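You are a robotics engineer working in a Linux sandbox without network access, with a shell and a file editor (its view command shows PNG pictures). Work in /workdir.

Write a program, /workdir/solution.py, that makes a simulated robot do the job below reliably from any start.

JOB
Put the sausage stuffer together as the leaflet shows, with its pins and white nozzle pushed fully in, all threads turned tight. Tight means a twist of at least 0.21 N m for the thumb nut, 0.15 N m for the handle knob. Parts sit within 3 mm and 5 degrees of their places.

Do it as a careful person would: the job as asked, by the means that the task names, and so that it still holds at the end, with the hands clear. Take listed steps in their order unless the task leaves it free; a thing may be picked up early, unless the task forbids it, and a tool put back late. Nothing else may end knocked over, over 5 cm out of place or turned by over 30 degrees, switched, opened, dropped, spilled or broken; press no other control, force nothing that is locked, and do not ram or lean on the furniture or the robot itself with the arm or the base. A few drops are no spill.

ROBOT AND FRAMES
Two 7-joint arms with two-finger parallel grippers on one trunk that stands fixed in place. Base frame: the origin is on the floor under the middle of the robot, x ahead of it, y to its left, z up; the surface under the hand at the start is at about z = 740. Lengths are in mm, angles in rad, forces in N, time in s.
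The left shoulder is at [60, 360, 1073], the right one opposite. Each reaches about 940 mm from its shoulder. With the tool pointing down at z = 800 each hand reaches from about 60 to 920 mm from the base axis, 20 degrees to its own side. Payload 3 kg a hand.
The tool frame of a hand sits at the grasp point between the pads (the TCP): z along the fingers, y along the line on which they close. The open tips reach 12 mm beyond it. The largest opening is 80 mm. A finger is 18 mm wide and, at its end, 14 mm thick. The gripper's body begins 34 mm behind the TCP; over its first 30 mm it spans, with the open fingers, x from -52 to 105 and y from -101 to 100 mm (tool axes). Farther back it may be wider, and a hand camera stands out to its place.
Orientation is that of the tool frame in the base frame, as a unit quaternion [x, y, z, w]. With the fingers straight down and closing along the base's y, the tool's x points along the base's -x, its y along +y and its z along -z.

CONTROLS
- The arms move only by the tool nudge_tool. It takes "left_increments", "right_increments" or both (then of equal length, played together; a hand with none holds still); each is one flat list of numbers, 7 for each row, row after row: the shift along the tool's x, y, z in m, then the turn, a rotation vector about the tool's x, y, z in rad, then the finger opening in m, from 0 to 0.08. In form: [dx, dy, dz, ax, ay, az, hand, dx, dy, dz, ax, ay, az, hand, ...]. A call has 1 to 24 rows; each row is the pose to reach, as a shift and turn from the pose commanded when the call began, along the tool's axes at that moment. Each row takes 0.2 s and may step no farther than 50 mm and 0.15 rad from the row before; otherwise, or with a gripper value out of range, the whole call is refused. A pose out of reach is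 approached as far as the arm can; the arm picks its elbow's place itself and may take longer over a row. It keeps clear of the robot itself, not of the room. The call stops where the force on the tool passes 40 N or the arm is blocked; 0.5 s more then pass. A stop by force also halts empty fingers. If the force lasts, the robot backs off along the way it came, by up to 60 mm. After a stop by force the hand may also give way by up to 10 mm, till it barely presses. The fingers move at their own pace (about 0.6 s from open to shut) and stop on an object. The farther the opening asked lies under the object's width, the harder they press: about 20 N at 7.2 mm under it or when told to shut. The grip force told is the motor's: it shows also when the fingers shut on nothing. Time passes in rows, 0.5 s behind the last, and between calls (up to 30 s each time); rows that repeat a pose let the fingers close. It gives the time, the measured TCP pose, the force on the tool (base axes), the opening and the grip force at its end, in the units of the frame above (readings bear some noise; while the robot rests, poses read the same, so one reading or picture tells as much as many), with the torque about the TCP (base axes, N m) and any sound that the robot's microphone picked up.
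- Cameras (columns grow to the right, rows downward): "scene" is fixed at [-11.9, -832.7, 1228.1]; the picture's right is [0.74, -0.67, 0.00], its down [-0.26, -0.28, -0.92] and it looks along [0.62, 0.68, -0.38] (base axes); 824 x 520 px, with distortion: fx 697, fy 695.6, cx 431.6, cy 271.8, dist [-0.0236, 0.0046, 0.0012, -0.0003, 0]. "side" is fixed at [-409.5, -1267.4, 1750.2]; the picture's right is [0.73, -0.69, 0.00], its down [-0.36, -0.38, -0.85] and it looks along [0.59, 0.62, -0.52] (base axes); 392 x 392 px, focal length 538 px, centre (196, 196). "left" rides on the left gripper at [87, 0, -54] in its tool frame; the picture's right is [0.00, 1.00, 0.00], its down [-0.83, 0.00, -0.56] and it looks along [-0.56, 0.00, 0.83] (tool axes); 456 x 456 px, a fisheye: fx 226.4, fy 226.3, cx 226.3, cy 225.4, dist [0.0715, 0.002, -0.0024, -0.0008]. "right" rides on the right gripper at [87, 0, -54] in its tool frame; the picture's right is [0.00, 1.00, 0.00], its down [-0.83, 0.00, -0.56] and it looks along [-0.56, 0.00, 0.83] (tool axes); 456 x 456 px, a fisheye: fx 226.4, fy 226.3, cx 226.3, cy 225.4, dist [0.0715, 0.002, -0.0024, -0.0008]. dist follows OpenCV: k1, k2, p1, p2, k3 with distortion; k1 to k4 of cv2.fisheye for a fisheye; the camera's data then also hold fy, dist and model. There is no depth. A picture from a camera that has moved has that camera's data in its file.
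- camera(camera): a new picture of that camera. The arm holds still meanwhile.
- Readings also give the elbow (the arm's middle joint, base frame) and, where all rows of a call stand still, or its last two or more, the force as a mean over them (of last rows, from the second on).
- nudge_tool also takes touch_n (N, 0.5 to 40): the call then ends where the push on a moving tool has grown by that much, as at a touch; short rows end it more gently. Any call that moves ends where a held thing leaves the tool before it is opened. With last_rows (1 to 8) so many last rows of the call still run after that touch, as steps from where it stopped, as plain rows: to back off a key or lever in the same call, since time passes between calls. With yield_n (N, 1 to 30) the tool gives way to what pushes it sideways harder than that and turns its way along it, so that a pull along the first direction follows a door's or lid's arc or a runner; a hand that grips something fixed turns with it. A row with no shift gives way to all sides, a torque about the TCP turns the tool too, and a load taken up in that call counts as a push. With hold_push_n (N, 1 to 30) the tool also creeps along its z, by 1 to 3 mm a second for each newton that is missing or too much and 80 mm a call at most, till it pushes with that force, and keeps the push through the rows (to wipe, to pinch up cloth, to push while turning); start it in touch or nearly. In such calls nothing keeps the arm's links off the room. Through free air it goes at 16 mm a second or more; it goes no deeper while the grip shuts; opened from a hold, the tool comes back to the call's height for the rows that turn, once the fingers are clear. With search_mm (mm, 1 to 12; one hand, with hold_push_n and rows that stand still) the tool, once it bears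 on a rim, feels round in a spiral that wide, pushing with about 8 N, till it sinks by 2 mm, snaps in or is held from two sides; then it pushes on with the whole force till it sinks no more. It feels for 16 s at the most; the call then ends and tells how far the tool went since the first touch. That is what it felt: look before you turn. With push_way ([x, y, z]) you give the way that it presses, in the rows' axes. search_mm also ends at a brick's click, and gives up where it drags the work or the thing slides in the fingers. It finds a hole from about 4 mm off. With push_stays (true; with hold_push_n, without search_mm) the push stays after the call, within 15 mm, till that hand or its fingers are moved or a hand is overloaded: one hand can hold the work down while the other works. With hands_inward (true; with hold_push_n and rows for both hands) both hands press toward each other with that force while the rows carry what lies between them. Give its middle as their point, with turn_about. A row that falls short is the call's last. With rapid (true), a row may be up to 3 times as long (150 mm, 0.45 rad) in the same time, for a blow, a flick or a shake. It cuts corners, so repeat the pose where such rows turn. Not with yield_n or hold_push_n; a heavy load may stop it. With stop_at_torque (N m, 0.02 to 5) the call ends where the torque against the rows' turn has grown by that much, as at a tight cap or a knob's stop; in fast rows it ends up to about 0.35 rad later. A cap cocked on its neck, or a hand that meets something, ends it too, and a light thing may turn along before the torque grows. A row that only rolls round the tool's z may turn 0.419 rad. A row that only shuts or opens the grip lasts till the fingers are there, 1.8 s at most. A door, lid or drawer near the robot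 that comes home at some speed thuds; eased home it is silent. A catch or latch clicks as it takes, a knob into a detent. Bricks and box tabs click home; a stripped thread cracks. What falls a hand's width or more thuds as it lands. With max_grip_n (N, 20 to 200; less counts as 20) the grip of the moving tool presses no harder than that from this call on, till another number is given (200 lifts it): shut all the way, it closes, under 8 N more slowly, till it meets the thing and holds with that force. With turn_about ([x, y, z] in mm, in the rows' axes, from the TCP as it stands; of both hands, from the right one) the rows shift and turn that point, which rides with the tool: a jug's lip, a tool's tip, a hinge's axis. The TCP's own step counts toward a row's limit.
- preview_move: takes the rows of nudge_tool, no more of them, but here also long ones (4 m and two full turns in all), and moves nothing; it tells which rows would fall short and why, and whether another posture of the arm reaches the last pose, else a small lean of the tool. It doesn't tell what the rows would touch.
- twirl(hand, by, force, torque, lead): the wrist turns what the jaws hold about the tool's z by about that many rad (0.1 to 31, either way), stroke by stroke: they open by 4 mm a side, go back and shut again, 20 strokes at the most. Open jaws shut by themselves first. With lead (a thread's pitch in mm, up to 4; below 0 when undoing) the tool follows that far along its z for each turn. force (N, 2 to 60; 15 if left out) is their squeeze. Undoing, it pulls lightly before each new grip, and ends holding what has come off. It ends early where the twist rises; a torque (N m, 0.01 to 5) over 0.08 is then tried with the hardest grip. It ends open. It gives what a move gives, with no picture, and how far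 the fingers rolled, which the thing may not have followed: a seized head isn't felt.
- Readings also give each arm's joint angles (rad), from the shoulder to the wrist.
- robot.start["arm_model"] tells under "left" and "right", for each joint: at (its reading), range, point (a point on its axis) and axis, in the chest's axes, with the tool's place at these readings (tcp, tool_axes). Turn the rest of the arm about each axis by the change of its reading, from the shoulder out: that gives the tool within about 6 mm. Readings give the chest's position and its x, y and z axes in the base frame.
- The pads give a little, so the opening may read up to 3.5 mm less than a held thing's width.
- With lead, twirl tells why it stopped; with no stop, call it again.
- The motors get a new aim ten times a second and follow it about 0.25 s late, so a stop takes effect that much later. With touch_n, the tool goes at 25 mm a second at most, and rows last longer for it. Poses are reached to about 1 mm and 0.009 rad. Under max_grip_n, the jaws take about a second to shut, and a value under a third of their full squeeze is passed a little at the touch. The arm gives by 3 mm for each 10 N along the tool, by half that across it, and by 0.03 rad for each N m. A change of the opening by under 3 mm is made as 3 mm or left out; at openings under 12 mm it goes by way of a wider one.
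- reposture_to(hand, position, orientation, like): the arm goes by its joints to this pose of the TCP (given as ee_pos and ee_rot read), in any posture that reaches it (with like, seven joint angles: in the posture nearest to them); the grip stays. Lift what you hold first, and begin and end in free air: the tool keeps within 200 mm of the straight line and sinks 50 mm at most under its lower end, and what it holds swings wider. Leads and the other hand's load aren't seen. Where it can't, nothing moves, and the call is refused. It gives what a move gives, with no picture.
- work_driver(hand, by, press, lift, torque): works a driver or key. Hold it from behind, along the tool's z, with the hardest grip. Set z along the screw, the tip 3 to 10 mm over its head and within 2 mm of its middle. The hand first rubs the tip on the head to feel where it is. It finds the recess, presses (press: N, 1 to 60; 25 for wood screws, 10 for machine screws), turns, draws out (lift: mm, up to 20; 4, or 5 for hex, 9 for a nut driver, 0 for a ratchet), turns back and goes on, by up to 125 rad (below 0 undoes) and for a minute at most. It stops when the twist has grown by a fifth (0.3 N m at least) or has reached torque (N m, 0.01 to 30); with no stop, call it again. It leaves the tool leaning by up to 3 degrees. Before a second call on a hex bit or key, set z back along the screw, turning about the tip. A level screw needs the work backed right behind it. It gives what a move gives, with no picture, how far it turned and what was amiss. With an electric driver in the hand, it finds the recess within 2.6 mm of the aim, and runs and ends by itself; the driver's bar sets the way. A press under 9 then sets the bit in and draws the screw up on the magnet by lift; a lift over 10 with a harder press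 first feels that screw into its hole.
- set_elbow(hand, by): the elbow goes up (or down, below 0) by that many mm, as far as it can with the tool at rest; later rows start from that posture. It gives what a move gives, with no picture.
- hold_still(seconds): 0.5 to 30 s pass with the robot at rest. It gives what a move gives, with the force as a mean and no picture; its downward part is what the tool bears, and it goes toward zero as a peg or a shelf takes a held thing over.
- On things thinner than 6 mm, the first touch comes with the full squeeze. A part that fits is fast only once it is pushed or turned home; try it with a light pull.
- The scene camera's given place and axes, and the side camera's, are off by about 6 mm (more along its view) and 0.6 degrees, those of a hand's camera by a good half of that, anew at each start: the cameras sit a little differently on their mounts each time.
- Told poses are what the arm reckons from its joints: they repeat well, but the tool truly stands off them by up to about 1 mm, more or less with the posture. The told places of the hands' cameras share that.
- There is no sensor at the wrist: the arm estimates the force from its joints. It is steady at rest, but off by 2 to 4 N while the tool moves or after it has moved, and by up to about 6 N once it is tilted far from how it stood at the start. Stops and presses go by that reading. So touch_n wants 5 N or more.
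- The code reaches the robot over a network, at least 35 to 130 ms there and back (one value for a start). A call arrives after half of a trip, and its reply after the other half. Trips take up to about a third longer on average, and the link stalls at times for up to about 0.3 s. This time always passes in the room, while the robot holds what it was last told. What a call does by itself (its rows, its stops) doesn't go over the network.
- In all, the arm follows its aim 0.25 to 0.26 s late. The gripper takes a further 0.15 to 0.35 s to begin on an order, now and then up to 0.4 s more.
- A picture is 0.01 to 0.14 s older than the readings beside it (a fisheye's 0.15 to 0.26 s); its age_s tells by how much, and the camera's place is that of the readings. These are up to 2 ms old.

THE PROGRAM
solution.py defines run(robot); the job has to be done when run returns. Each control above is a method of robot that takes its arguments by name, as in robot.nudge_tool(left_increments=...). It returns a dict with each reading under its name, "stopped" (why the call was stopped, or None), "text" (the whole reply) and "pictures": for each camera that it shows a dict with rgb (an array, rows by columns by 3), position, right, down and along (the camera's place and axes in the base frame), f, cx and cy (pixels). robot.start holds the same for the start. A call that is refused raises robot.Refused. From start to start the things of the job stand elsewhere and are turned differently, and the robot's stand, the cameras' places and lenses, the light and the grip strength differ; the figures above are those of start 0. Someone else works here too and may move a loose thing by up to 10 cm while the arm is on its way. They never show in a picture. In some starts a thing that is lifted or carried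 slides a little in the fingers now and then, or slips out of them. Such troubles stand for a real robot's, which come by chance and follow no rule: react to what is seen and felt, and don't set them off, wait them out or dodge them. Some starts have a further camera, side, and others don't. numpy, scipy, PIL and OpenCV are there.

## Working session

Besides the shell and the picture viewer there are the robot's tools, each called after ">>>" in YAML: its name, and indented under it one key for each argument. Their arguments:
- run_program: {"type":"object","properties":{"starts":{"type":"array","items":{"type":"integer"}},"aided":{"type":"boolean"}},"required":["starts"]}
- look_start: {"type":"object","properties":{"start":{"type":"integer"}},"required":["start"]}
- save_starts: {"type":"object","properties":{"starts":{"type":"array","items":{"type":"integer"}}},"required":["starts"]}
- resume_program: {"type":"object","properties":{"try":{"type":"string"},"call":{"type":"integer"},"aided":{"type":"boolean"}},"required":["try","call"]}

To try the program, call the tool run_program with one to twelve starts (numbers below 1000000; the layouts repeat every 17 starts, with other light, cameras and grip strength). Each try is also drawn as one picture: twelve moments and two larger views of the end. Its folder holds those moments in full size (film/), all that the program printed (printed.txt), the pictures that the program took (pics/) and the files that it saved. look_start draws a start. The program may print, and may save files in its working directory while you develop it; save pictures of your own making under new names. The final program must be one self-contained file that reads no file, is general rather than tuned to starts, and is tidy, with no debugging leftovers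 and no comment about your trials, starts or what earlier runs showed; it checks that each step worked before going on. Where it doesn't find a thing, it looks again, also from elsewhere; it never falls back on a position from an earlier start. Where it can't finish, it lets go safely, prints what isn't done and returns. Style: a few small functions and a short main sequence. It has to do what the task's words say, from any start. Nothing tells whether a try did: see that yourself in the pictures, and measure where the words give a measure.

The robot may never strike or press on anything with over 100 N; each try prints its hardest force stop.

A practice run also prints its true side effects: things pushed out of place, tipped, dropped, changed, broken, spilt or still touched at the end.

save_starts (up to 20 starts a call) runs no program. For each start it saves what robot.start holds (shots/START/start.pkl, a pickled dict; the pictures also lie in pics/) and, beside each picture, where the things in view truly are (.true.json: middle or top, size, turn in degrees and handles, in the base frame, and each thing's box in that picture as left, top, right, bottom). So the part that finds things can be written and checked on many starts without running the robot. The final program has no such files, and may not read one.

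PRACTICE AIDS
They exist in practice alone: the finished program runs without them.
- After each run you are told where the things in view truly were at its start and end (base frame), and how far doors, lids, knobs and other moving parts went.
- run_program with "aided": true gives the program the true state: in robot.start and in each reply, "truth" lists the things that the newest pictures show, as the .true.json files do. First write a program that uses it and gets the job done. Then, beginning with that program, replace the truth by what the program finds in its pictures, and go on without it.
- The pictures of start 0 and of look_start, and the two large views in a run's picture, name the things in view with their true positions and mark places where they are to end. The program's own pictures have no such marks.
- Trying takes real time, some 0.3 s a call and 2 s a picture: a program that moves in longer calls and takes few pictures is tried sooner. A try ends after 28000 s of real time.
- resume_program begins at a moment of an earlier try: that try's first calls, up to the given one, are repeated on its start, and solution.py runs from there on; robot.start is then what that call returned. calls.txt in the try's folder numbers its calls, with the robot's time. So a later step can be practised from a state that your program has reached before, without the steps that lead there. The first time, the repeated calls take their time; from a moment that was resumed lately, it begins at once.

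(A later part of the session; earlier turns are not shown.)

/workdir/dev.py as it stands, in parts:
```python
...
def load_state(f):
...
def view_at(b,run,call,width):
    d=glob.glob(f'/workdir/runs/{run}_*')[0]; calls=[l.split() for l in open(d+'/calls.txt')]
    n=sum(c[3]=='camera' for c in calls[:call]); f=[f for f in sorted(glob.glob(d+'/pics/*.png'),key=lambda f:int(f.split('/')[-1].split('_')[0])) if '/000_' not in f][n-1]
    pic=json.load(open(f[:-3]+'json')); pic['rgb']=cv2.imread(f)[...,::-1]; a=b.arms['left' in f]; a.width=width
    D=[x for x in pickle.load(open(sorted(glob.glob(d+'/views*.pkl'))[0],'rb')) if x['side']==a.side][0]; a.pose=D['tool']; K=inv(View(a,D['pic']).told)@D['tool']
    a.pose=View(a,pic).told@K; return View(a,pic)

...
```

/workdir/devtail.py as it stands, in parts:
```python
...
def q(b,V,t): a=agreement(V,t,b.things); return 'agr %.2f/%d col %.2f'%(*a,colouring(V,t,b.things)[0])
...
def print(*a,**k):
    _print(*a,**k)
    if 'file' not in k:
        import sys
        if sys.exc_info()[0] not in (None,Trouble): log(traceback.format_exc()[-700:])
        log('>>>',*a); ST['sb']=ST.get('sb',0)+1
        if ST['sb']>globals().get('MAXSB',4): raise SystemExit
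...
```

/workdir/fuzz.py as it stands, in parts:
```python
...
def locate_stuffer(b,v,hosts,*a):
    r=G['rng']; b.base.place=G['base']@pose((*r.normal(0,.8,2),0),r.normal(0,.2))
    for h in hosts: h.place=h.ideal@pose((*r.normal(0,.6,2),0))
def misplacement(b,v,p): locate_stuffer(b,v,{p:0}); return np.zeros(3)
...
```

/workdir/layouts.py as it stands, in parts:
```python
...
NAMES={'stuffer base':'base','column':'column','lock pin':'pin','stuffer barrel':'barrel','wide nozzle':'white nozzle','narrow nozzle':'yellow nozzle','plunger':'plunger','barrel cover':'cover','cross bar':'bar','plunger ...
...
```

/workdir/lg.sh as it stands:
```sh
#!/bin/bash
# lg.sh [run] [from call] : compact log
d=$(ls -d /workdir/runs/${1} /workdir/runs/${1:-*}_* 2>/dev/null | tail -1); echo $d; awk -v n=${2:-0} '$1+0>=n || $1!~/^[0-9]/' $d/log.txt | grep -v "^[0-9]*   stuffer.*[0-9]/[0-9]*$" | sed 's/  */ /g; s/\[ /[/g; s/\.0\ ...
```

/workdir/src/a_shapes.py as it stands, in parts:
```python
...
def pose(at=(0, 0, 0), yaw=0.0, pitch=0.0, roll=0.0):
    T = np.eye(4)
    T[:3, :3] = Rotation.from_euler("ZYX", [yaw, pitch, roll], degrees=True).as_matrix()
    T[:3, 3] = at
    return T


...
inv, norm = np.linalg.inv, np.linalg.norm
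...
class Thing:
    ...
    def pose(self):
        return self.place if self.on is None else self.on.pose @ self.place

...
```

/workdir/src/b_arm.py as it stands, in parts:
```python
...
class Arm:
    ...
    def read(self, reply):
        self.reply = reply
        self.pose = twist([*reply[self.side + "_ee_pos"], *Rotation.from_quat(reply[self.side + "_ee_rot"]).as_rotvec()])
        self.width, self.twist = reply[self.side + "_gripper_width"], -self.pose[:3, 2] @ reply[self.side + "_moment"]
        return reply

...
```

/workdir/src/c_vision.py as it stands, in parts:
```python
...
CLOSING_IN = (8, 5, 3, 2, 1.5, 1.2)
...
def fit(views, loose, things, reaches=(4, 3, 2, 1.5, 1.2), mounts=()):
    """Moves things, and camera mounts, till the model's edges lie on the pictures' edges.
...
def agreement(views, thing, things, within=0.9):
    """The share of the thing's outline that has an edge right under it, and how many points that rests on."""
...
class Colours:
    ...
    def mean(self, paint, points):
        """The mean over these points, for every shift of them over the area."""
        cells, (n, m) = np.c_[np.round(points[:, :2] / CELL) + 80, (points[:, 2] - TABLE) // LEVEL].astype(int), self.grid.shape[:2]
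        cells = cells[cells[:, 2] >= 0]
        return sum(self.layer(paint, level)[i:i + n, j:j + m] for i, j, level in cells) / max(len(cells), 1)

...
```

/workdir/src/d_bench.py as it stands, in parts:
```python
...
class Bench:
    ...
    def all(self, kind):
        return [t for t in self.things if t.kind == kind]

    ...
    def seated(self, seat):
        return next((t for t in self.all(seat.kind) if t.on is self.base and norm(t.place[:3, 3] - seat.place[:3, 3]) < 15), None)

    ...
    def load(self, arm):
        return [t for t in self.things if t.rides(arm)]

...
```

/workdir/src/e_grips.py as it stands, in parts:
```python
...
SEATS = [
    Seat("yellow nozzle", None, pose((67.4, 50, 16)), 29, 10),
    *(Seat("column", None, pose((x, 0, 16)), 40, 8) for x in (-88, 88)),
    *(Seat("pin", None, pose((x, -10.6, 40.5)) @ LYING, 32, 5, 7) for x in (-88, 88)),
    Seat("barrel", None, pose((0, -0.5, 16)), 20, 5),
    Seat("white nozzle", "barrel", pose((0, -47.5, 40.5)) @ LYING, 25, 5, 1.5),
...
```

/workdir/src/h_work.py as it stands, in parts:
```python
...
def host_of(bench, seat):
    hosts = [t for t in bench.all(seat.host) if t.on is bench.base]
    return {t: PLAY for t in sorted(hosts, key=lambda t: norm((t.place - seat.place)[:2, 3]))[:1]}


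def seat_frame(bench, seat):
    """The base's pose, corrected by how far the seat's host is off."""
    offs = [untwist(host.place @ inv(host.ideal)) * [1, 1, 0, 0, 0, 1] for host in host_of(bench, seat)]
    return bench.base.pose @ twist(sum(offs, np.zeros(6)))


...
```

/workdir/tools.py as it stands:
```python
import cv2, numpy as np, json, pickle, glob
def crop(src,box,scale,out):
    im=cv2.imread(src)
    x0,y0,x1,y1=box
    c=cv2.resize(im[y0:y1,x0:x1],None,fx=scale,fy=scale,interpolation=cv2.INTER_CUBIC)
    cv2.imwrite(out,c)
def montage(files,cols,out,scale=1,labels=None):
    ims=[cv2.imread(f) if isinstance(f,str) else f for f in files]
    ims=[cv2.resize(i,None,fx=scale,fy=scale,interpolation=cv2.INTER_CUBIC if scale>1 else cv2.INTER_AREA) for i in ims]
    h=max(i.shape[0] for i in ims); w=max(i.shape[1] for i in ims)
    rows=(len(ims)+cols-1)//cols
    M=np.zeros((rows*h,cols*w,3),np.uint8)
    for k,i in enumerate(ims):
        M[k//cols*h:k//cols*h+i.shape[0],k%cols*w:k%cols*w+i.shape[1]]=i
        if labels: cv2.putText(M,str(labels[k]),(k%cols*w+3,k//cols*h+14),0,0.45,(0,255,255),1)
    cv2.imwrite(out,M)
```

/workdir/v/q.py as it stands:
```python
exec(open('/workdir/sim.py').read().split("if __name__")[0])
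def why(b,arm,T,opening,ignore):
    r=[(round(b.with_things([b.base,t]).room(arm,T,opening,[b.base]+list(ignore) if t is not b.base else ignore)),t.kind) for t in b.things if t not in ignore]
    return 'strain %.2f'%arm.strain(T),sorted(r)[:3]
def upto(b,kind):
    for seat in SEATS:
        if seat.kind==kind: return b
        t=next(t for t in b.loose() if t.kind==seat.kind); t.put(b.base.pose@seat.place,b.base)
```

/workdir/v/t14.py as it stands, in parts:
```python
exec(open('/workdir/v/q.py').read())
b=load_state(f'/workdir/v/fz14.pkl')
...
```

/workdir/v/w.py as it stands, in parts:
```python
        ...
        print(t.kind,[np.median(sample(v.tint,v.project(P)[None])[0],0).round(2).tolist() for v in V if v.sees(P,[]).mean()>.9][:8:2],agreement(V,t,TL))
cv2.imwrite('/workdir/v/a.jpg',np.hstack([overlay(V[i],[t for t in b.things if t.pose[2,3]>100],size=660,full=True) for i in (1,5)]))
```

```bash
cd /workdir && ./lg.sh 067_start54 768 200 | cut -c1-220 | head -70; grep -c twirl runs/067_start54/calls.txt; grep twirl runs/067_start54/calls.txt | sed -n '50,56p' | cut -c1-200
```

```text
/workdir/runs/067_start54
770 locate knob [1.1 0 0 -0] 0.70/81 col 0.86 e [-0 0 0] t0
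773 locate knob [0.2 0.7 0 -0] 0.58/109 col 0.74 e [0 -0 0] t0
775 feel left -0.4 free F [0.7 -1.5 0.7]
777 take True width 26.3
780 held [-1 0.5 -0.3 0 -0 -0] 0.54/178 col 0.62 e [-1 -2 -0] t0
780 stuffer [-0.8 -1.3 -0.2 -0] 0.55/1627 plunger [-2.3 1.1 -0.9 -0 0 0] 0.54/29 col 0.00
783 held [-0.9 0.2 -0.5 -0 -0 -0] 0.50/153 col 0.51 e [-1 -1 -0] t0
783 stuffer [0.3 -0 0.4 0.2] 0.56/1711 plunger [-2.3 1.1 -0.9 -0 0 0] 0.39/26 col 0.00
786 held [-1.2 0.5 -0.3 -0 -0 -0] 0.50/171 col 0.54 e [-1 -1 -1] t0
786 stuffer [-0 -0.4 0.2 0.1] 0.52/1933 plunger [-2.3 1.1 -0.9 -0 0 0] 0.41/36 col 0.00
789 held [-1.2 0.3 -0.5 0 -0 -0] 0.53/154 col 0.54 e [-0 -2 -0] t0
789 stuffer [-0.1 0.1 0 -0] 0.52/2029 plunger [-2.6 0.6 -0.9 -0 0 0] 0.74/32 col 0.00
793 feel left 2.9 touch F [0.2 -0.7 -0.2]
798 stuffer [0 0 0.1 -0] 0.56/1796 knob [-2.5 0.6 7.7 0 -0 -0] 0.49/180 col 0.70
798 TRUE knob [0.4 1 245] y97 t0 z233.0;
802 stuffer [0.8 -2.1 -0.4 -0.1] 0.49/1331 plunger [-2.6 0.6 -0.9 -0 0 0] 0.58/1 col 0.00
807 feel left 0.4 free F [-0.7 1.6 -3.2]
809 steady
812 feel left 0.5 free F [-1.1 -1.7 0.7]
1036 >>> Setback: the knob does not get tight
1043 unwind left
1079 on seat knob True [-1.8 0.4 -0.8 0.6 -0.1 -0] 0.43/455 col 0.67 e [0 -1 -1] t0
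1079 SURVEY done t 2551/5555 [-2.6 -4.1 -0.4 0.3 0.4 -0] [0.7 0.9 0.3 -0.7 0 -0.1]
1079 STEP 13 knob
1081 unwind right
1086 stuffer [0.6 -1.3 -2.2 -0.3] 0.45/1303 plunger [-2.6 0.6 -0.9 -0 0 0] 0.00/0 col 0.00
1091 feel left 0 free F [-1.2 2.4 -2.3]
1093 steady
1096 feel left -0.7 free F [0.2 -1.2 1.2]
1105 twirl the twist at the wrist rose to the torque asked for
1110 twist True need 0.52 [(0.15, 38.9), (0.53, 26.9), (0.64, 26.9)]
1115 stuffer [-0 -0.1 0 -0.1] 0.49/1618 knob [-1.5 -0 -0.1 0.1 0 -0] 0.48/120 col 0.69
1115 TRUE knob [1.4 0.9 238] y-170 t0 z226.0;
1121 unwind left
1126 stuffer [0 -0 0 -0] 0.66/1051 white nozzle [-0.2 -0.9 2.1 0.8 -1 -0] 0.71/427 col 0.57
1126 TRUE barrel [1.1 -14.1 73] y-1 t0 z16.0; white nozzle [-1.7 -104.2 37] y165 t94 z14.0;
1128 feel left -1 free F [0.1 0.6 0]
1130 feel left 7.9 touch F [0 1 -0.2]
1135 stuffer [0.9 -0.3 0.9 0.6] 0.64/1040 white nozzle [-0.3 -0.9 0.5 0.6 -0.2 -0] 0.77/425 col 0.55
1135 TRUE barrel [0.2 -13.1 73] y-1 t0 z16.0; white nozzle [-0.7 -103.3 37] y166 t94 z14.0;
1137 feel left 0.7 free F [1.3 1.4 -0.7]
1139 feel left 7.1 touch F [1.7 2.2 -0.7]
1144 stuffer [0 0.1 0 0] 0.60/1082 white nozzle [1 -0.3 0.5 0.7 0 -0] 0.76/425 col 0.55
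1144 TRUE barrel [0.2 -13.1 73] y-1 t0 z16.0; white nozzle [-0.7 -103.3 37] y166 t94 z14.0;
1147 >>> The stuffer is put together.
1147 END t 2722/5828 cpu 142 mem 217
157
831 1654.0 s twirl
833 1662.0 s twirl
835 1670.0 s twirl
837 1678.0 s twirl
839 1686.0 s twirl
841 1694.1 s twirl
843 1702.1 s twirl
```

View /workdir/runs/067_start54/film.png

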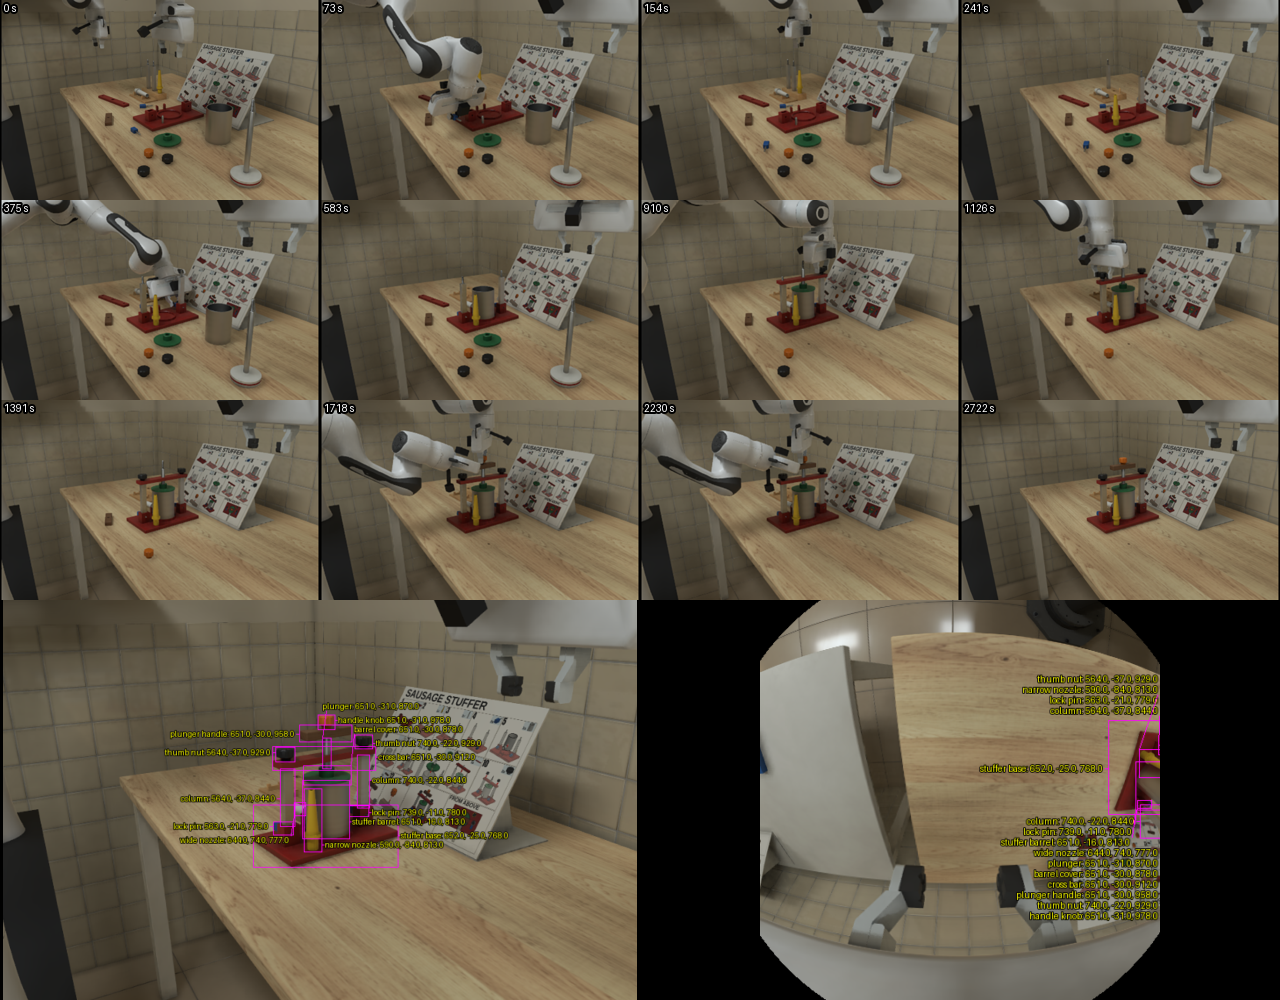

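```bash
cd /workdir && for d in runs/06[57]_*; do n=$(grep -m1 "STEP 13" $d/log.txt | cut -d' ' -f1); [ -z "$n" ] && continue; echo -n "$d: "; awk -v n=$n '$1>n && $4=="twirl"{c++; if(p&&$1-p==2){t+=$2-q;m++}; p=$1;q=$2} END{printf "%d twirls, %.1f s each; ",c,t/(m+1e-9)}' $d/calls.txt; awk -v n=$n '$1>n' $d/log.txt | grep "stuffer.*plunger" | tail -1 | sed 's/.*plunger//' | cut -c1-40; done
```

```text
runs/065_start39: 29 twirls, 11.0 s each;  [-0.1  1.5 -1.3  0.0  0.0 -0.0] agr 0.9
runs/065_start41: 27 twirls, 11.0 s each;  [ 0.3  0.1  1.6 -0.0  0.0 -0.0] agr 0.9
runs/065_start42: 24 twirls, 11.0 s each;  [ 0.3 -0.1 -0.6 -0.0  0.0 -0.0] agr 0.9
runs/065_start43: 0 twirls, 0.0 s each;  [ 1.0 -1.1 -0.2  0.0  0.0 -0.0] agr 0.9
runs/065_start44: 42 twirls, 10.9 s each;  [ 1.1  0.0  0.9  0.0  0.0 -0.0] agr 0.0
runs/065_start45: 0 twirls, 0.0 s each;  [-1.8  0.7 -1.3  0.0 -0.0 -0.0] agr 0.6
runs/065_start47: 27 twirls, 11.0 s each;  [ 0.9 -0.5  0.9  0.0  0.0  0.0] agr 0.9
runs/065_start50: 25 twirls, 10.9 s each;  [ 0.0  0.5  1.1  0.0 -0.0  0.0] agr 0.9
runs/067_start51: 26 twirls, 11.0 s each;  [-0.1 -1.6  1.5 -0.0  0.0  0.0] agr 0.3
runs/067_start52: 24 twirls, 11.1 s each;  [ 0.9 -0.3  1.3  0.0  0.0 -0.0] agr 0.9
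runs/067_start53: 27 twirls, 11.1 s each;  [-0.8  0.8 -0.1  0.0  0.0  0.0] agr 0.9
runs/067_start54: 117 twirls, 8.1 s each;  [-2.6  0.6 -0.9 -0.0  0.0  0.0] agr 0.0
runs/067_start55: 52 twirls, 8.4 s each;  [-2.2 -1.0  1.4 -0.0 -0.0  0.0] agr 0.0
runs/067_start56: 25 twirls, 11.0 s each;  [ 0.3  0.1 -0.8  0.0  0.0  0.0] agr 0.8
runs/067_start57: 27 twirls, 11.0 s each;  [-0.4 -1.0 -0.0 -0.0 -0.0 -0.0] agr 0.8
runs/067_start58: 29 twirls, 11.0 s each;  [ 0.8 -0.4  1.1  0.0 -0.0 -0.0] agr 0.9
runs/067_start60: 28 twirls, 11.0 s each;  [ 2.7  1.5 -0.4  0.0  0.0  0.0] agr 0.8
```

```bash
cd /workdir && export OMP_NUM_THREADS=1 && sed -n 59,72p dev.py && cat > v/t16.py <<'E'
exec(open('/workdir/v/q.py').read())
import re
E=collections.defaultdict(list)
for d in sorted(glob.glob('/workdir/runs/06[57]_*')):
    calls=[l.split() for l in open(d+'/calls.txt') if l[0].isdigit()]
    seen=set()
    for f in sorted(glob.glob(d+'/m[0-9]*.pkl'),key=lambda f:int(f.split('/m')[-1][:-4])):
        s=pickle.load(open(f,'rb'))
        if s['k'] not in (10,11,13) or s['k'] in seen: continue
        seen.add(s['k']); b=load_state(f); seat=SEATS[s['k']]; part=b.seated(seat)
        if not part: continue
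        try: misplacement(b,b.view,part)
        except Trouble: continue
        tr=min((np.array(u['centre']) for u in s['truth'] if NAMES.get(u['name'])==part.kind),key=lambda c:norm(c-part.pose[:3,3]))
        e0=(part.pose[:3,3]-tr)[:2]
        c=next(int(c[0]) for c in calls if int(c[0])>s['n'] and c[3]=='camera')
        try: v=view_at(b,d,c,44)
        except Exception as e: print(d,c,repr(e)); continue
        locate_stuffer(b,v,host_of(b,seat)); e1=((seat_frame(b,seat)@seat.place)[:3,3]-tr)[:2]
        keep=part.place
        fit([v],{part:(2,2,3,0,0,0)},b.things,CLOSING_IN[1:]); e2=(part.pose[:3,3]-tr)[:2]; a=agreement([v],part,b.things)[0]
        e3=e2
        if part.kind=='knob':
            h,=b.all('handle'); fit([v],{h:(2,2,1,0,0,5)},b.things,CLOSING_IN[1:]); e3=(h.pose[:3,3]-tr)[:2]
            print(d[-12:],v.arm.side[0],e0.round(1),e1.round(1),e2.round(1),'%.2f'%a,e3.round(1))
        E[part.kind].append([norm(e) for e in (e0,e1,e2,e3)])
for k,v in E.items(): print(k,len(v),np.mean(v,0).round(2),np.max(v,0).round(2))
E
timeout 550 python v/t16.py
```

```text
def view_at(b,run,call,width):
    d=glob.glob(f'/workdir/runs/{run}_*')[0]; calls=[l.split() for l in open(d+'/calls.txt')]
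    n=sum(c[3]=='camera' for c in calls[:call]); f=[f for f in sorted(glob.glob(d+'/pics/*.png'),key=lambda f:int(f.split('/')[-1].split('_')[0])) if '/000_' not in f][n-1]
    pic=json.load(open(f[:-3]+'json')); pic['rgb']=cv2.imread(f)[...,::-1]; a=b.arms['left' in f]; a.width=width
    D=[x for x in pickle.load(open(sorted(glob.glob(d+'/views*.pkl'))[0],'rb')) if x['side']==a.side][0]; a.pose=D['tool']; K=inv(View(a,D['pic']).told)@D['tool']
    a.pose=View(a,pic).told@K; return View(a,pic)

def views_of(b,f):
    V=[]
    for d in pickle.load(open(f,'rb')):
        a=b.arms[d['side']=='left']; a.pose,a.width=d['tool'],d['opening']; V.append(View(a,d['pic']))
    return V
def first(d,p): return min(glob.glob(f'{d}/{p}[0-9]*.pkl'),key=lambda f:int(f.split('/')[-1][len(p):-4]))
/workdir/runs/065_start39 630 IndexError('list index out of range')
/workdir/runs/065_start39 702 IndexError('list index out of range')
/workdir/runs/065_start39 817 IndexError('list index out of range')
/workdir/runs/065_start41 529 IndexError('list index out of range')
/workdir/runs/065_start41 630 IndexError('list index out of range')
/workdir/runs/065_start41 785 IndexError('list index out of range')
/workdir/runs/065_start42 474 IndexError('list index out of range')
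/workdir/runs/065_start42 581 IndexError('list index out of range')
/workdir/runs/065_start42 704 IndexError('list index out of range')
/workdir/runs/065_start43 547 IndexError('list index out of range')
/workdir/runs/065_start43 619 IndexError('list index out of range')
/workdir/runs/065_start44 649 IndexError('list index out of range')
/workdir/runs/065_start44 728 IndexError('list index out of range')
/workdir/runs/065_start44 883 IndexError('list index out of range')
/workdir/runs/065_start45 517 IndexError('list index out of range')
/workdir/runs/065_start45 591 IndexError('list index out of range')
/workdir/runs/065_start46 500 IndexError('list index out of range')
/workdir/runs/065_start46 612 IndexError('list index out of range')
/workdir/runs/065_start47 610 IndexError('list index out of range')
/workdir/runs/065_start47 699 IndexError('list index out of range')
/workdir/runs/065_start47 1026 IndexError('list index out of range')
/workdir/runs/065_start50 591 IndexError('list index out of range')
/workdir/runs/065_start50 666 IndexError('list index out of range')
/workdir/runs/067_start51 597 IndexError('list index out of range')
/workdir/runs/067_start51 675 IndexError('list index out of range')
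/workdir/runs/067_start51 780 IndexError('list index out of range')
/workdir/runs/067_start52 590 IndexError('list index out of range')
/workdir/runs/067_start52 662 IndexError('list index out of range')
/workdir/runs/067_start52 774 IndexError('list index out of range')
/workdir/runs/067_start53 1057 IndexError('list index out of range')
/workdir/runs/067_start53 1193 IndexError('list index out of range')
/workdir/runs/067_start53 1369 IndexError('list index out of range')
/workdir/runs/067_start54 520 IndexError('list index out of range')
/workdir/runs/067_start54 617 IndexError('list index out of range')
/workdir/runs/067_start54 802 IndexError('list index out of range')
/workdir/runs/067_start55 866 IndexError('list index out of range')
/workdir/runs/067_start55 964 IndexError('list index out of range')
/workdir/runs/067_start55 1099 IndexError('list index out of range')
/workdir/runs/067_start56 565 IndexError('list index out of range')
/workdir/runs/067_start56 639 IndexError('list index out of range')
/workdir/runs/067_start56 775 IndexError('list index out of range')
/workdir/runs/067_start57 522 IndexError('list index out of range')
/workdir/runs/067_start57 636 IndexError('list index out of range')
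/workdir/runs/067_start57 764 IndexError('list index out of range')
/workdir/runs/067_start58 700 IndexError('list index out of range')
/workdir/runs/067_start58 798 IndexError('list index out of range')
/workdir/runs/067_start58 916 IndexError('list index out of range')
/workdir/runs/067_start60 569 IndexError('list index out of range')
/workdir/runs/067_start60 701 IndexError('list index out of range')
/workdir/runs/067_start60 849 IndexError('list index out of range')
```

```bash
cd /workdir && export OMP_NUM_THREADS=1 && sed -i 's/view_at(b,d,c,44)/view_at(b,d.split("\/")[-1],c,44)/' v/t16.py && sed -i "s|d=glob.glob(f'/workdir/runs/{run}_\*')\[0\]|d=(glob.glob(f'/workdir/runs/{run}')+glob.glob(f'/workdir/runs/{run}_*'))[0]|" dev.py && timeout 550 python v/t16.py | head -30
```

```text
/065_start39 l [ 0.5 -0.3] [-0.5  0.6] [-1.6  3. ] 0.55 [-0.2  0.9]
/065_start41 l [-0.7  0.6] [-0.2 -0.6] [-3.1  1.1] 0.54 [-0.2 -0.7]
/065_start42 r [-1.3 -0.1] [-2.5 -1.6] [-3.2 -0.6] 0.49 [-2.7 -1.5]
/065_start44 l [-0.6 -0.3] [-1.2  0.2] [0.6 0.2] 0.50 [-0.4 -0.3]
/065_start47 r [-1.1 -0.4] [-1.2  1.1] [-0.3 -0.4] 0.50 [0.1 0.8]
/067_start51 l [-2.5 -1.8] [-1.7 -0.7] [-3.5  1.5] 0.59 [-2.  -0.1]
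/067_start52 l [-0.9 -0.5] [ 0.2 -0.2] [-1.3  0.4] 0.55 [ 1.3 -1.4]
/067_start53 l [1.6 0.2] [0.8 0.2] [-0.7 -0.2] 0.56 [1.9 0.5]
/067_start54 r [-1.   0.5] [-1.1  1. ] [-1.   1.8] 0.46 [1.9 2. ]
/067_start55 r [-1.3 -0.9] [-0.   0.1] [0.  0.7] 0.48 [-1.6  0.7]
/067_start56 l [-0.1 -0.8] [ 1.1 -0.9] [ 0.1 -0.7] 0.50 [ 0.7 -0.2]
/067_start57 l [-0.1 -1. ] [-0.7 -1.1] [-2.7  0.9] 0.48 [-0.7 -1.7]
/067_start58 l [ 0.3 -0.5] [ 0.3 -1.1] [-2.2  0.7] 0.57 [-0.7 -1.3]
/067_start60 r [-0.5  0.9] [-3.1  1. ] [-1.8 -0.1] 0.49 [-2.9  0.5]
nut 36 [1.66 2.   2.29 2.29] [2.54 4.01 4.35 4.35]
knob 14 [1.18 1.33 1.95 1.68] [3.12 3.26 3.78 3.14]
```

```bash
cd /workdir && export OMP_NUM_THREADS=1 && cat > v/t17.py <<'E'
import glob,pickle,numpy as np
for d in sorted(glob.glob('/workdir/runs/06[57]_*')):
    out=[]
    for f in sorted(glob.glob(d+'/m[0-9]*.pkl'),key=lambda f:int(f.split('/m')[-1][:-4])):
        s=pickle.load(open(f,'rb'))
        if s['k']==13:
            y={u['name']:u['yaw'] for u in s['truth']}; z={u['name']:u['centre'][2] for u in s['truth']}
            out.append('%d p%s h%s k%s z%s'%(s['n'],y.get('plunger'),y.get('plunger handle'),y.get('handle knob'),z.get('handle knob')))
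    if out: print(d[-12:],' | '.join(out[:2]))
E
python v/t17.py; sed -n '812,822p' runs/067_start54/calls.txt
```

```text
/065_start39 813 p-74.0 h80.0 k-87.0 z985.0 | 892 p-163.0 h84.0 k-131.0 z978.0
/065_start41 781 p122.0 h-78.0 k-158.0 z985.0 | 857 p-56.0 h-78.0 k9.0 z978.0
/065_start42 701 p-19.0 h-90.0 k178.0 z985.0 | 772 p-54.0 h-87.0 k-171.0 z978.0
/065_start43 747 p40.0 h99.0 k18.0 z1026.0
/065_start44 879 p-91.0 h-126.0 k-173.0 z985.0 | 985 p170.0 h-124.0 k134.0 z978.0
/065_start45 712 p55.0 h96.0 k1.0 z1026.0
/065_start47 1023 p32.0 h84.0 k-114.0 z985.0 | 1100 p122.0 h89.0 k18.0 z978.0
/065_start50 770 p-7.0 h101.0 k146.0 z1025.0 | 921 p-118.0 h100.0 k82.0 z978.0
/067_start51 776 p-135.0 h88.0 k-55.0 z985.0 | 851 p40.0 h90.0 k167.0 z978.0
/067_start52 770 p-51.0 h-88.0 k138.0 z985.0 | 839 p-101.0 h-88.0 k145.0 z978.0
/067_start53 1365 p-43.0 h124.0 k-158.0 z985.0 | 1443 p74.0 h125.0 k1.0 z978.0
/067_start54 798 p-83.0 h-177.0 k-78.0 z985.0 | 1115 p37.0 h-176.0 k15.0 z978.0
/067_start55 1095 p-25.0 h9.0 k107.0 z985.0 | 1224 p102.0 h9.0 k-79.0 z978.0
/067_start56 771 p-70.0 h84.0 k-85.0 z985.0 | 843 p-162.0 h84.0 k-128.0 z978.0
/067_start57 760 p46.0 h-86.0 k-87.0 z985.0 | 841 p178.0 h-86.0 k29.0 z978.0
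/067_start58 912 p112.0 h-90.0 k-145.0 z985.0 | 991 p-12.0 h-78.0 k138.0 z978.0
/067_start60 846 p40.0 h99.0 k20.0 z985.0 | 925 p22.0 h103.0 k47.0 z978.0
812 1574.9 s nudge_tool
813 1581.2 s twirl
814 1583.2 s nudge_tool
815 1589.2 s twirl
816 1591.3 s nudge_tool
817 1597.4 s twirl
818 1599.5 s nudge_tool
819 1605.5 s twirl
820 1607.5 s nudge_tool
821 1613.6 s twirl
822 1615.5 s nudge_tool
```

```bash
cd /workdir && n=$(grep -m1 "STEP 3" runs/067_start59/log.txt | cut -d' ' -f1); ./lg.sh 067_start59 $n 190 75 | grep -v "ELBOW"
```

```text
/workdir/runs/067_start59
136 stuffer [-0.2 -0 -0.1 -0] 0.59/1395 column [0.1 -1 0.8 -0.1 0.1 -0.2] 0.70/256 col 0.11
136 TRUE column [88.2 0.9 104] y0 t0 z16.0; column [-87.9 -0.9 104] y0 t0 z16.0;
136 STEP 3 pin
136 PLAN plunger to [522 -600] right from [535 -88] grip 0 cost 3 t 212/292
139 locate plunger [-0.5 -1.2 0 0] 0.76/312 col 0.76 e [-2 2 0] t0
142 locate plunger [0.6 -0.1 0 -0] 0.75/383 col 0.75 e [-2 1 0] t0
144 feel left -0.9 free F [2 1.3 -0.4]
146 take True width 13.7
150 held [-1.8 -0.1 1.1 0 0.8 -0] 0.71/542 col 0.71 e [-1 1 -1] t0
152 feel left 3.3 touch F [2.3 3 -3.2]
154 PLAN pin SEAT right from [573 -231] grip 0 cost 3 t 240/317
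157 locate pin [1.6 0 -0.4 -0] 0.68/114 col 0.77 e [-2 1 0] t0
160 locate pin [-1 0 -2.9 0] 0.77/120 col 0.75 e [-1 -3 0] t0
162 feel left -0.3 free F [2.2 0.5 -0.4]
164 take True width 17.3
167 held [-0.1 -0.1 -0 0 0 0] 0.35/98 col 0.77 e [-3 0 -1] t28
170 held SLID [5.6 -0.6 13.5 0 0 0] [-0 0 0 -0 0 -0] 0.34/160 col 0.03 e [-3 1 12] t4
173 held SLID [-6.3 0.6 -3.6 -0 20 0] [0 0 -0 0 -0 0] 0.41/139 col 0.16 e [2 -0 14] t3
177 feel left 18.9 touch F [2.1 -1.1 -1.5]
179 held SLID [18.2 -0.2 19.4 0 0 -0] [-0 0 -0 -0 -0 0] 0.45/108 col 0.00 e [-4 0 41] t16
184 feel left 18 touch F [1.6 -0.2 -0.4]
189 feel left 17.7 touch F [3.3 -0.5 -1.1]
191 held [1.7 0 1 -0 0 0] 0.32/149 col 0.00 e [-2 -0 42] t17
196 feel left 18.7 touch F [1.7 -0.8 -2.2]
201 feel left 18.5 touch F [1.3 -0.3 -0.6]
203 held SLID [2.8 0.5 2.7 -0 0 0] [-0 0 0 -0 0 -0] 0.25/149 col 0.00 e [-3 -1 45] t17
208 feel left 18.1 touch F [0.6 0.6 -0.6]
213 feel left 17.6 touch F [-1.1 -0.5 -1.7]
215 held [1.2 1.3 -0 -0 0 0] 0.43/151 col 0.00 e [-2 -2 46] t17
220 feel left 18.5 touch F [1.2 0.2 -0.4]
225 feel left 18.3 touch F [0.8 -0.4 -3]
227 held [1.5 -0 0.8 -0 0 0] 0.24/149 col 0.00 e [-3 -0 47] t18
232 feel left 18.3 touch F [0.2 0.9 -1.1]
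237 feel left 18.3 touch F [1.7 -0.4 -3.3]
239 held SLID [18.3 -0 18.8 0 0 -0] [-0 0 -0 0 0 0] 0.24/121 col 0.00 e [-3 -1 71] t18
244 feel left 17.2 touch F [-0.3 0.4 1]
249 feel left 17.4 touch F [-0.4 0.4 -0.1]
251 held SLID [-9.4 0.2 -3.6 -0 -20 0] [-0 0 -0 0 0 -0] 0.37/105 col 0.00 e [-31 -2 48] t18
255 stuffer [-0 -0 0.1 -0] 0.62/1632 pin [0.3 27.5 -8.9 -0.4 -0.2 0.3] 0.44/106 col 0.00
255 TRUE pin [-125.5 -16.6 25] y158 t90 z16.0;
255 >>> Setback: the pin is not in its place
258 unwind right
295 on seat pin False [0.3 -0.6 0.2 0.1 0 0] 0.20/219 col 0.00 e [-7 38 -15] t90
295 search pin False [765.8 -74 780.4] up -0.00 0.18/421 col 0.01 e [-7 38 -15] t90
297 unwind right
310 examine pin False at [757.9 -36 764] tip 90 fill 0.34 0.25/470 col 0.51 e [0 0 1] t90
322 examine pin True at [944.3 -258 814.5] tip 155 fill 0.81 0.15/299 col 0.00 e [-186 222 -50] t90
322 SURVEY done t 490/637 [-2.8 -2.9 1.9 -0.1 0.2 0.2] [3.6 2.6 -2.8 0 0.2 0.3]
322 STEP 3 pin
322 PLAN pin SEAT left from [492 7] grip 0 cost 9 t 490/638
324 unwind right
328 locate pin [-0.6 0 0.5 0] 0.71/113 col 0.73 e [1 1 0] t0
331 locate pin [-0.1 0 -1 -0] 0.80/122 col 0.72 e [-0 0 0] t0
333 feel left 0.4 free F [-0.2 -1.6 -0.8]
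335 take True width 17.3
338 held [-0.1 -0.3 -0.4 0 -0 0] 0.58/119 col 0.67 e [-0 0 -0] t24
341 held [-0.3 0.2 -0 -0 -0 -0] 0.56/116 col 0.37 e [0 -0 -1] t0
344 held [-0.3 0.1 -0.1 0 -0 0] 0.63/101 col 0.37 e [0 0 0] t1
348 feel left -0.6 free F [-2.5 3 0.4]
352 stuffer [0.1 0.2 0 -0] 0.69/1055 pin [0.2 -1.4 1.2 0.1 -0 0.3] 0.74/103 col 0.10
352 TRUE pin [-125.6 -17.6 25] y160 t90 z16.0; pin [-87.5 -16 39] y1 t2 z30.0;
355 stuffer [-0 0 0 0] 0.65/1705 pin [0.1 -1.7 2.6 0.6 0.4 1] 0.76/104 col 0.62
355 TRUE pin [-125.6 -17.6 25] y160 t90 z16.0; pin [-87.5 -16 39] y1 t2 z30.0;
357 feel left 4.4 touch F [-1.1 -2.5 -0.7]
357 >>> Setback: the fingers came down on something at the pin
385 search pin False [943.9 -254.7 814.9] up -0.90 0.20/168 col 0.00 e [-184 181 -36] t2
396 examine pin True at [941.4 -260.3 813.2] tip 162 fill 0.81 0.15/366 col 0.00 e [-181 186 -34] t2
396 SURVEY done t 610/762 [-2.7 -2.8 2.1 -0 0.2 0.2] [3.4 3.1 -3.2 0.1 0.3 0.3]
396 STEP 3 pin
402 stuffer [0 0.1 -0 0] 0.63/1699 pin [0.3 -2.2 3.1 0.2 0 1.2] 0.66/102 col 0.59
402 TRUE pin [-124.5 -16.7 25] y141 t90 z16.0; pin [-87.5 -16 39] y1 t2 z30.0;
404 feel left 3.9 touch F [-0.2 0 -1.6]
404 >>> Setback: the fingers came down on something at the pin
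420 unwind right
433 search pin False [940.2 -260.5 813.5] up -0.95 0.28/294 col 0.00 e [-180 187 -34] t2
```

```bash
cd /workdir && n=$(grep -m1 "STEP 3" runs/067_start61/log.txt | cut -d' ' -f1); ./lg.sh 067_start61 $n 190 95 | grep -v "ELBOW\|held\|locate"
```

```text
/workdir/runs/067_start61
172 stuffer [-0.4 -0.1 -0.4 -0.2] 0.65/1412 column [1.1 -0.5 -1.9 0.1 0.3 -0.3] 0.74/253 col 0.04
172 TRUE column [88.4 0.5 104] y-180 t0 z16.0; column [-87.7 -0.7 104] y-180 t0 z16.0;
172 STEP 3 pin
172 PLAN barrel to [466 -600] right from [712 -275] grip 3 cost 0 t 284/369
182 feel left 0 free F [-0.3 -1.5 2.5]
184 take True width 4.1
190 feel left 3.1 touch F [0.1 -0.9 -1.4]
192 PLAN pin SEAT right from [441 59] grip 0 cost 3 t 326/417
201 feel left -0.3 free F [-0.2 -1.6 0.8]
203 take True width 17.3
218 feel left 10.6 touch F [-0.2 -0.8 -0.3]
225 feel left 11 touch F [-0.4 0.3 1.7]
230 feel left 10.9 touch F [-0.8 0 1.3]
237 feel left 11.8 touch F [-0.4 -1.3 0.7]
242 feel left 11.5 touch F [0.6 0.5 -0.9]
249 feel left 11.2 touch F [-0.9 0.4 -0.2]
254 feel left 11.2 touch F [-0.2 -0.5 0.9]
261 feel left 12 touch F [0.1 -0.8 1.2]
266 feel left 11.8 touch F [-1.6 -0.7 1.3]
273 feel left 12.2 touch F [-0.6 -0.6 0.9]
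278 feel left 12.4 touch F [-0.7 0.1 1.4]
285 feel left 11.4 touch F [-0.5 -0.8 0.8]
290 feel left 11.2 touch F [1.3 -0.2 1.5]
297 feel left 12.2 touch F [-0.3 -0.3 0.4]
302 feel left 12 touch F [0.1 0.3 0.7]
308 stuffer [-0 -0 0 -0] 0.60/1519 pin [0 29.1 -17.4 -0.1 -0.2 0.2] 0.48/61 col 0.00
308 TRUE pin [-86.1 -36.2 41] y1 t40 z16.0;
308 PLAN pin to [431 125] right from [480 134] grip 2 cost 6 t 475/656
317 feel left -0.5 free F [0.9 -1 1.9]
319 take True width 17.3
324 feel left 2.6 touch F [-0.2 0.7 1.8]
326 PLAN pin SEAT right from [431 125] grip 0 cost 3 t 503/689
334 feel left -0.3 free F [-1.3 -0.4 -0.7]
336 take True width 17.3
350 feel left 25 touch F [0.1 0.4 0.3]
357 feel left 24.5 touch F [-0.6 0.3 1]
362 feel left 24.4 touch F [-1.4 0.2 0.2]
369 feel left 24.4 touch F [-0.6 0.2 1.1]
374 feel left 24.6 touch F [0.8 0 0.6]
381 feel left 25 touch F [-0.6 -0.5 0]
386 feel left 24.8 touch F [0.3 0.4 -0.1]
393 feel left 24.6 touch F [-1.6 -0.7 1.3]
398 feel left 24.6 touch F [-1.2 -0.2 0.6]
403 feel left 24.6 touch F [-1.9 -0.1 0.5]
408 feel left 24.8 touch F [-0.8 -0.4 1]
415 feel left 27.4 touch F [0.1 -1.4 0.1]
420 feel left 27 touch F [-0.1 -0.7 0.6]
425 !! nudge_tool  the right wrist leant on something, up to 42 N | hardest press of base, trunk or arm so far: 41 N | stops so far: 1 | stopped in row 1 (right hand): the arm was blocked (h
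426 !! set_elbow right hand out of reach, approached as far as the arm can: row 1 | the right wrist leant on something, up to 8 N | hardest press of base, trunk or arm so far: 41 N | stops s
426 >>> Setback: the right arm stopped: stopped in row 1 (right hand): the arm was blocked (hand on something outside); the commanded pose is now the measured one
428 !! nudge_tool  hardest press of base, trunk or arm so far: 41 N | stops so far: 2, the hardest at 40 N | stopped in row 7 (right hand): the force on the tool passed its limit at 40 N (th
428 >>> Setback: the right arm stopped: stopped in row 7 (right hand): the force on the tool passed its limit at 40 N (the readings are from after the stop); the commanded pose is now the me
435 feel left 1.9 touch F [-0.3 -0.5 0.9]
449 examine pin True at [457.5 147.2 748] tip 90 fill 0.61 0.56/460 col 0.51 e [-0 -1 0] t0
451 unwind left
477 search base True [582.1 -26.1 740] up 1.00 0.67/3693 col 0.66 e [-1 -0 0] t0
487 on seat pin False [-0.4 0.5 6.1 0.1 -0.2 -0.1] 0.19/241 col 0.26 e [13 8 -20] t0
487 search pin False [531.4 -102.5 783.8] up 0.00 0.28/323 col 0.32 e [13 8 -20] t0
489 unwind right
500 examine pin False at [546.1 -96 764] tip 90 fill 0.00 0.22/334 col 0.37 e [-1 1 0] t0
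513 examine pin True at [998.4 -193.1 769.6] tip 180 fill 0.56 0.16/132 col 0.00 e [-453 98 -6] t0
525 examine pin True at [457.4 147.5 748] tip 90 fill 0.61 0.58/460 col 0.50 e [-0 -1 0] t0
```

```bash
cd /workdir && cat > v/mont.py <<'E'
import sys,glob,cv2,numpy as np
# mont.py run pattern call... [crop=x0,y0,x1,y1]
a=sys.argv[1:]; crop=[int(v) for v in a.pop()[5:].split(',')] if a[-1].startswith('crop=') else None
ims=[]
for c in a[2:]:
    run=a[0]
    if ':' in c: run,c=c.split(':'); run=a[0][:-len(run)]+run
    f=sorted(glob.glob(f'/workdir/runs/{run}/o{int(c):04d}_*{a[1]}*.jpg'))[0]; im=cv2.imread(f)
    if crop: im=im[crop[1]:crop[3],crop[0]:crop[2]]
    im=cv2.resize(im,(330,int(330*im.shape[0]/im.shape[1]))); cv2.putText(im,c,(5,15),0,.5,(0,255,255),1); ims.append(im)
while len(ims)%4 and len(ims)>4: ims.append(ims[0]*0)
cv2.imwrite('/workdir/v/a.jpg',np.vstack([np.hstack(ims[i:i+4]) for i in range(0,len(ims),4)]))
E
python v/mont.py 067_start59 held 167 170 173 179 338 341 61:209 61:212 crop=200,230,440,470 2>&1 | tail -1; ./lg.sh 067_start61 192 150 28 | grep "held\|locate\|stuffer"; ls runs/067_start61/o02[01]*held*
```

```text
IndexError: list index out of range
196 locate pin [0.8 0 1.9 -0] 0.72/111 col 0.77 e [-0 1 0] t0
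199 locate pin [-0.5 0 -3.8 0] 0.69/120 col 0.66 e [-4 1 0] t0
208 held SLID [-0.7 0.7 19.1 -0 -0 -0] [0 0 0 0 -0 0] 0.61/119 col 0.11 e [5 -3 19] t28
211 held [0.2 -0 0.2 0 0 0] 0.28/119 col 0.07 e [11 -7 15] t4
214 held SLID [6.6 -0.1 15.2 0 0 0] [0 0 0 -0 0 0] 0.36/131 col 0.00 e [11 -7 31] t4
220 held SLID [9.3 0 20.7 -0 -0 -0] [0 0 -0 0 0 -0] 0.28/88 col 0.00 e [12 -7 54] t4
232 held [1.5 -0 0.8 0 0 -0] 0.25/112 col 0.00 e [10 -7 55] t4
244 held SLID [2.1 0 3.9 -0 0 -0] [-0 0 0 -0 -0 -0] 0.29/112 col 0.00 e [11 -6 58] t4
256 held [1.3 0.2 0.7 -0 0 -0] 0.32/113 col 0.00 e [10 -6 60] t4
268 held [1.5 0.1 0.9 -0 0.1 -0] 0.32/115 col 0.00 e [11 -5 59] t4
280 held SLID [1 0 1.3 -0 0 -0] [-0 0 0 -0 -0 -0] 0.24/113 col 0.00 e [11 -6 60] t4
292 held [0.7 -0 0.4 0 0 0] 0.31/116 col 0.00 e [10 -6 60] t4
runs/067_start61/o0208_heldpin.jpg
runs/067_start61/o0211_heldpin.jpg
runs/067_start61/o0214_heldpin.jpg
```

```bash
cd /workdir && python v/mont.py 067_start59 held 167 170 173 179 338 341 61:208 61:211 crop=200,230,440,470
```

```text
(no output)
```

View /workdir/v/a.jpg

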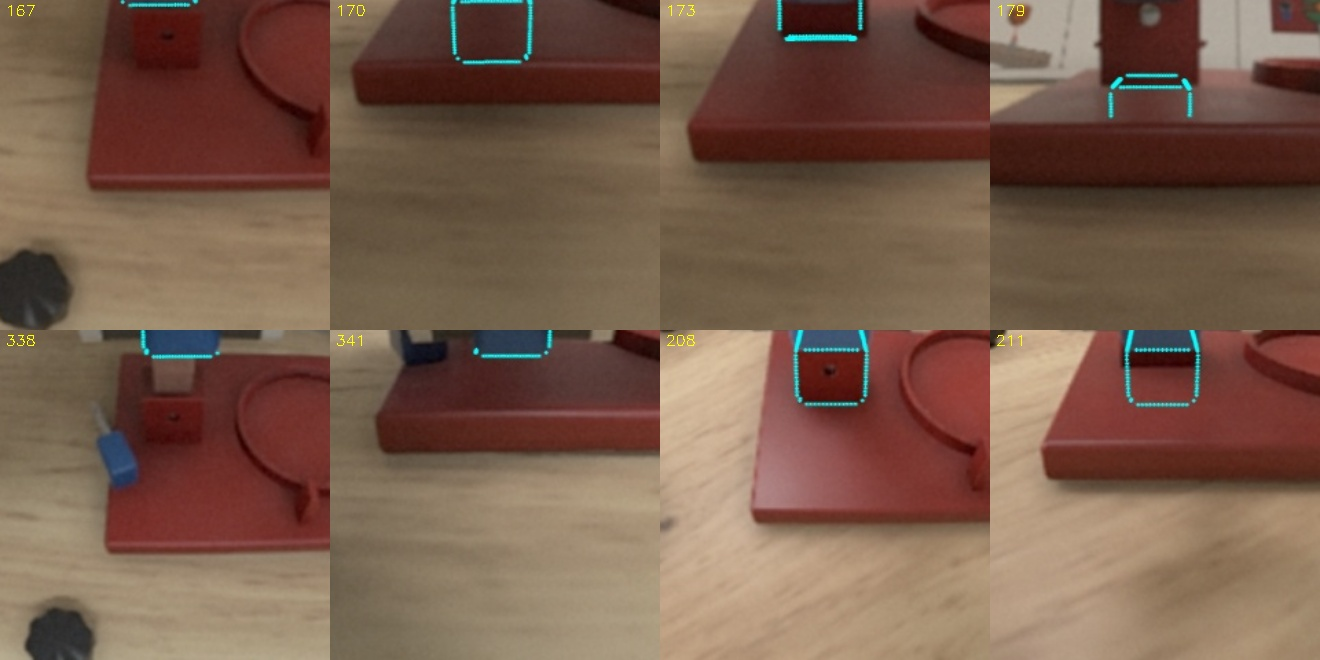

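```bash
cd /workdir && python v/mont.py 067_start59 held 167 170 173 179 338 341 61:208 61:211 crop=230,100,410,310
```

```text
(no output)
```

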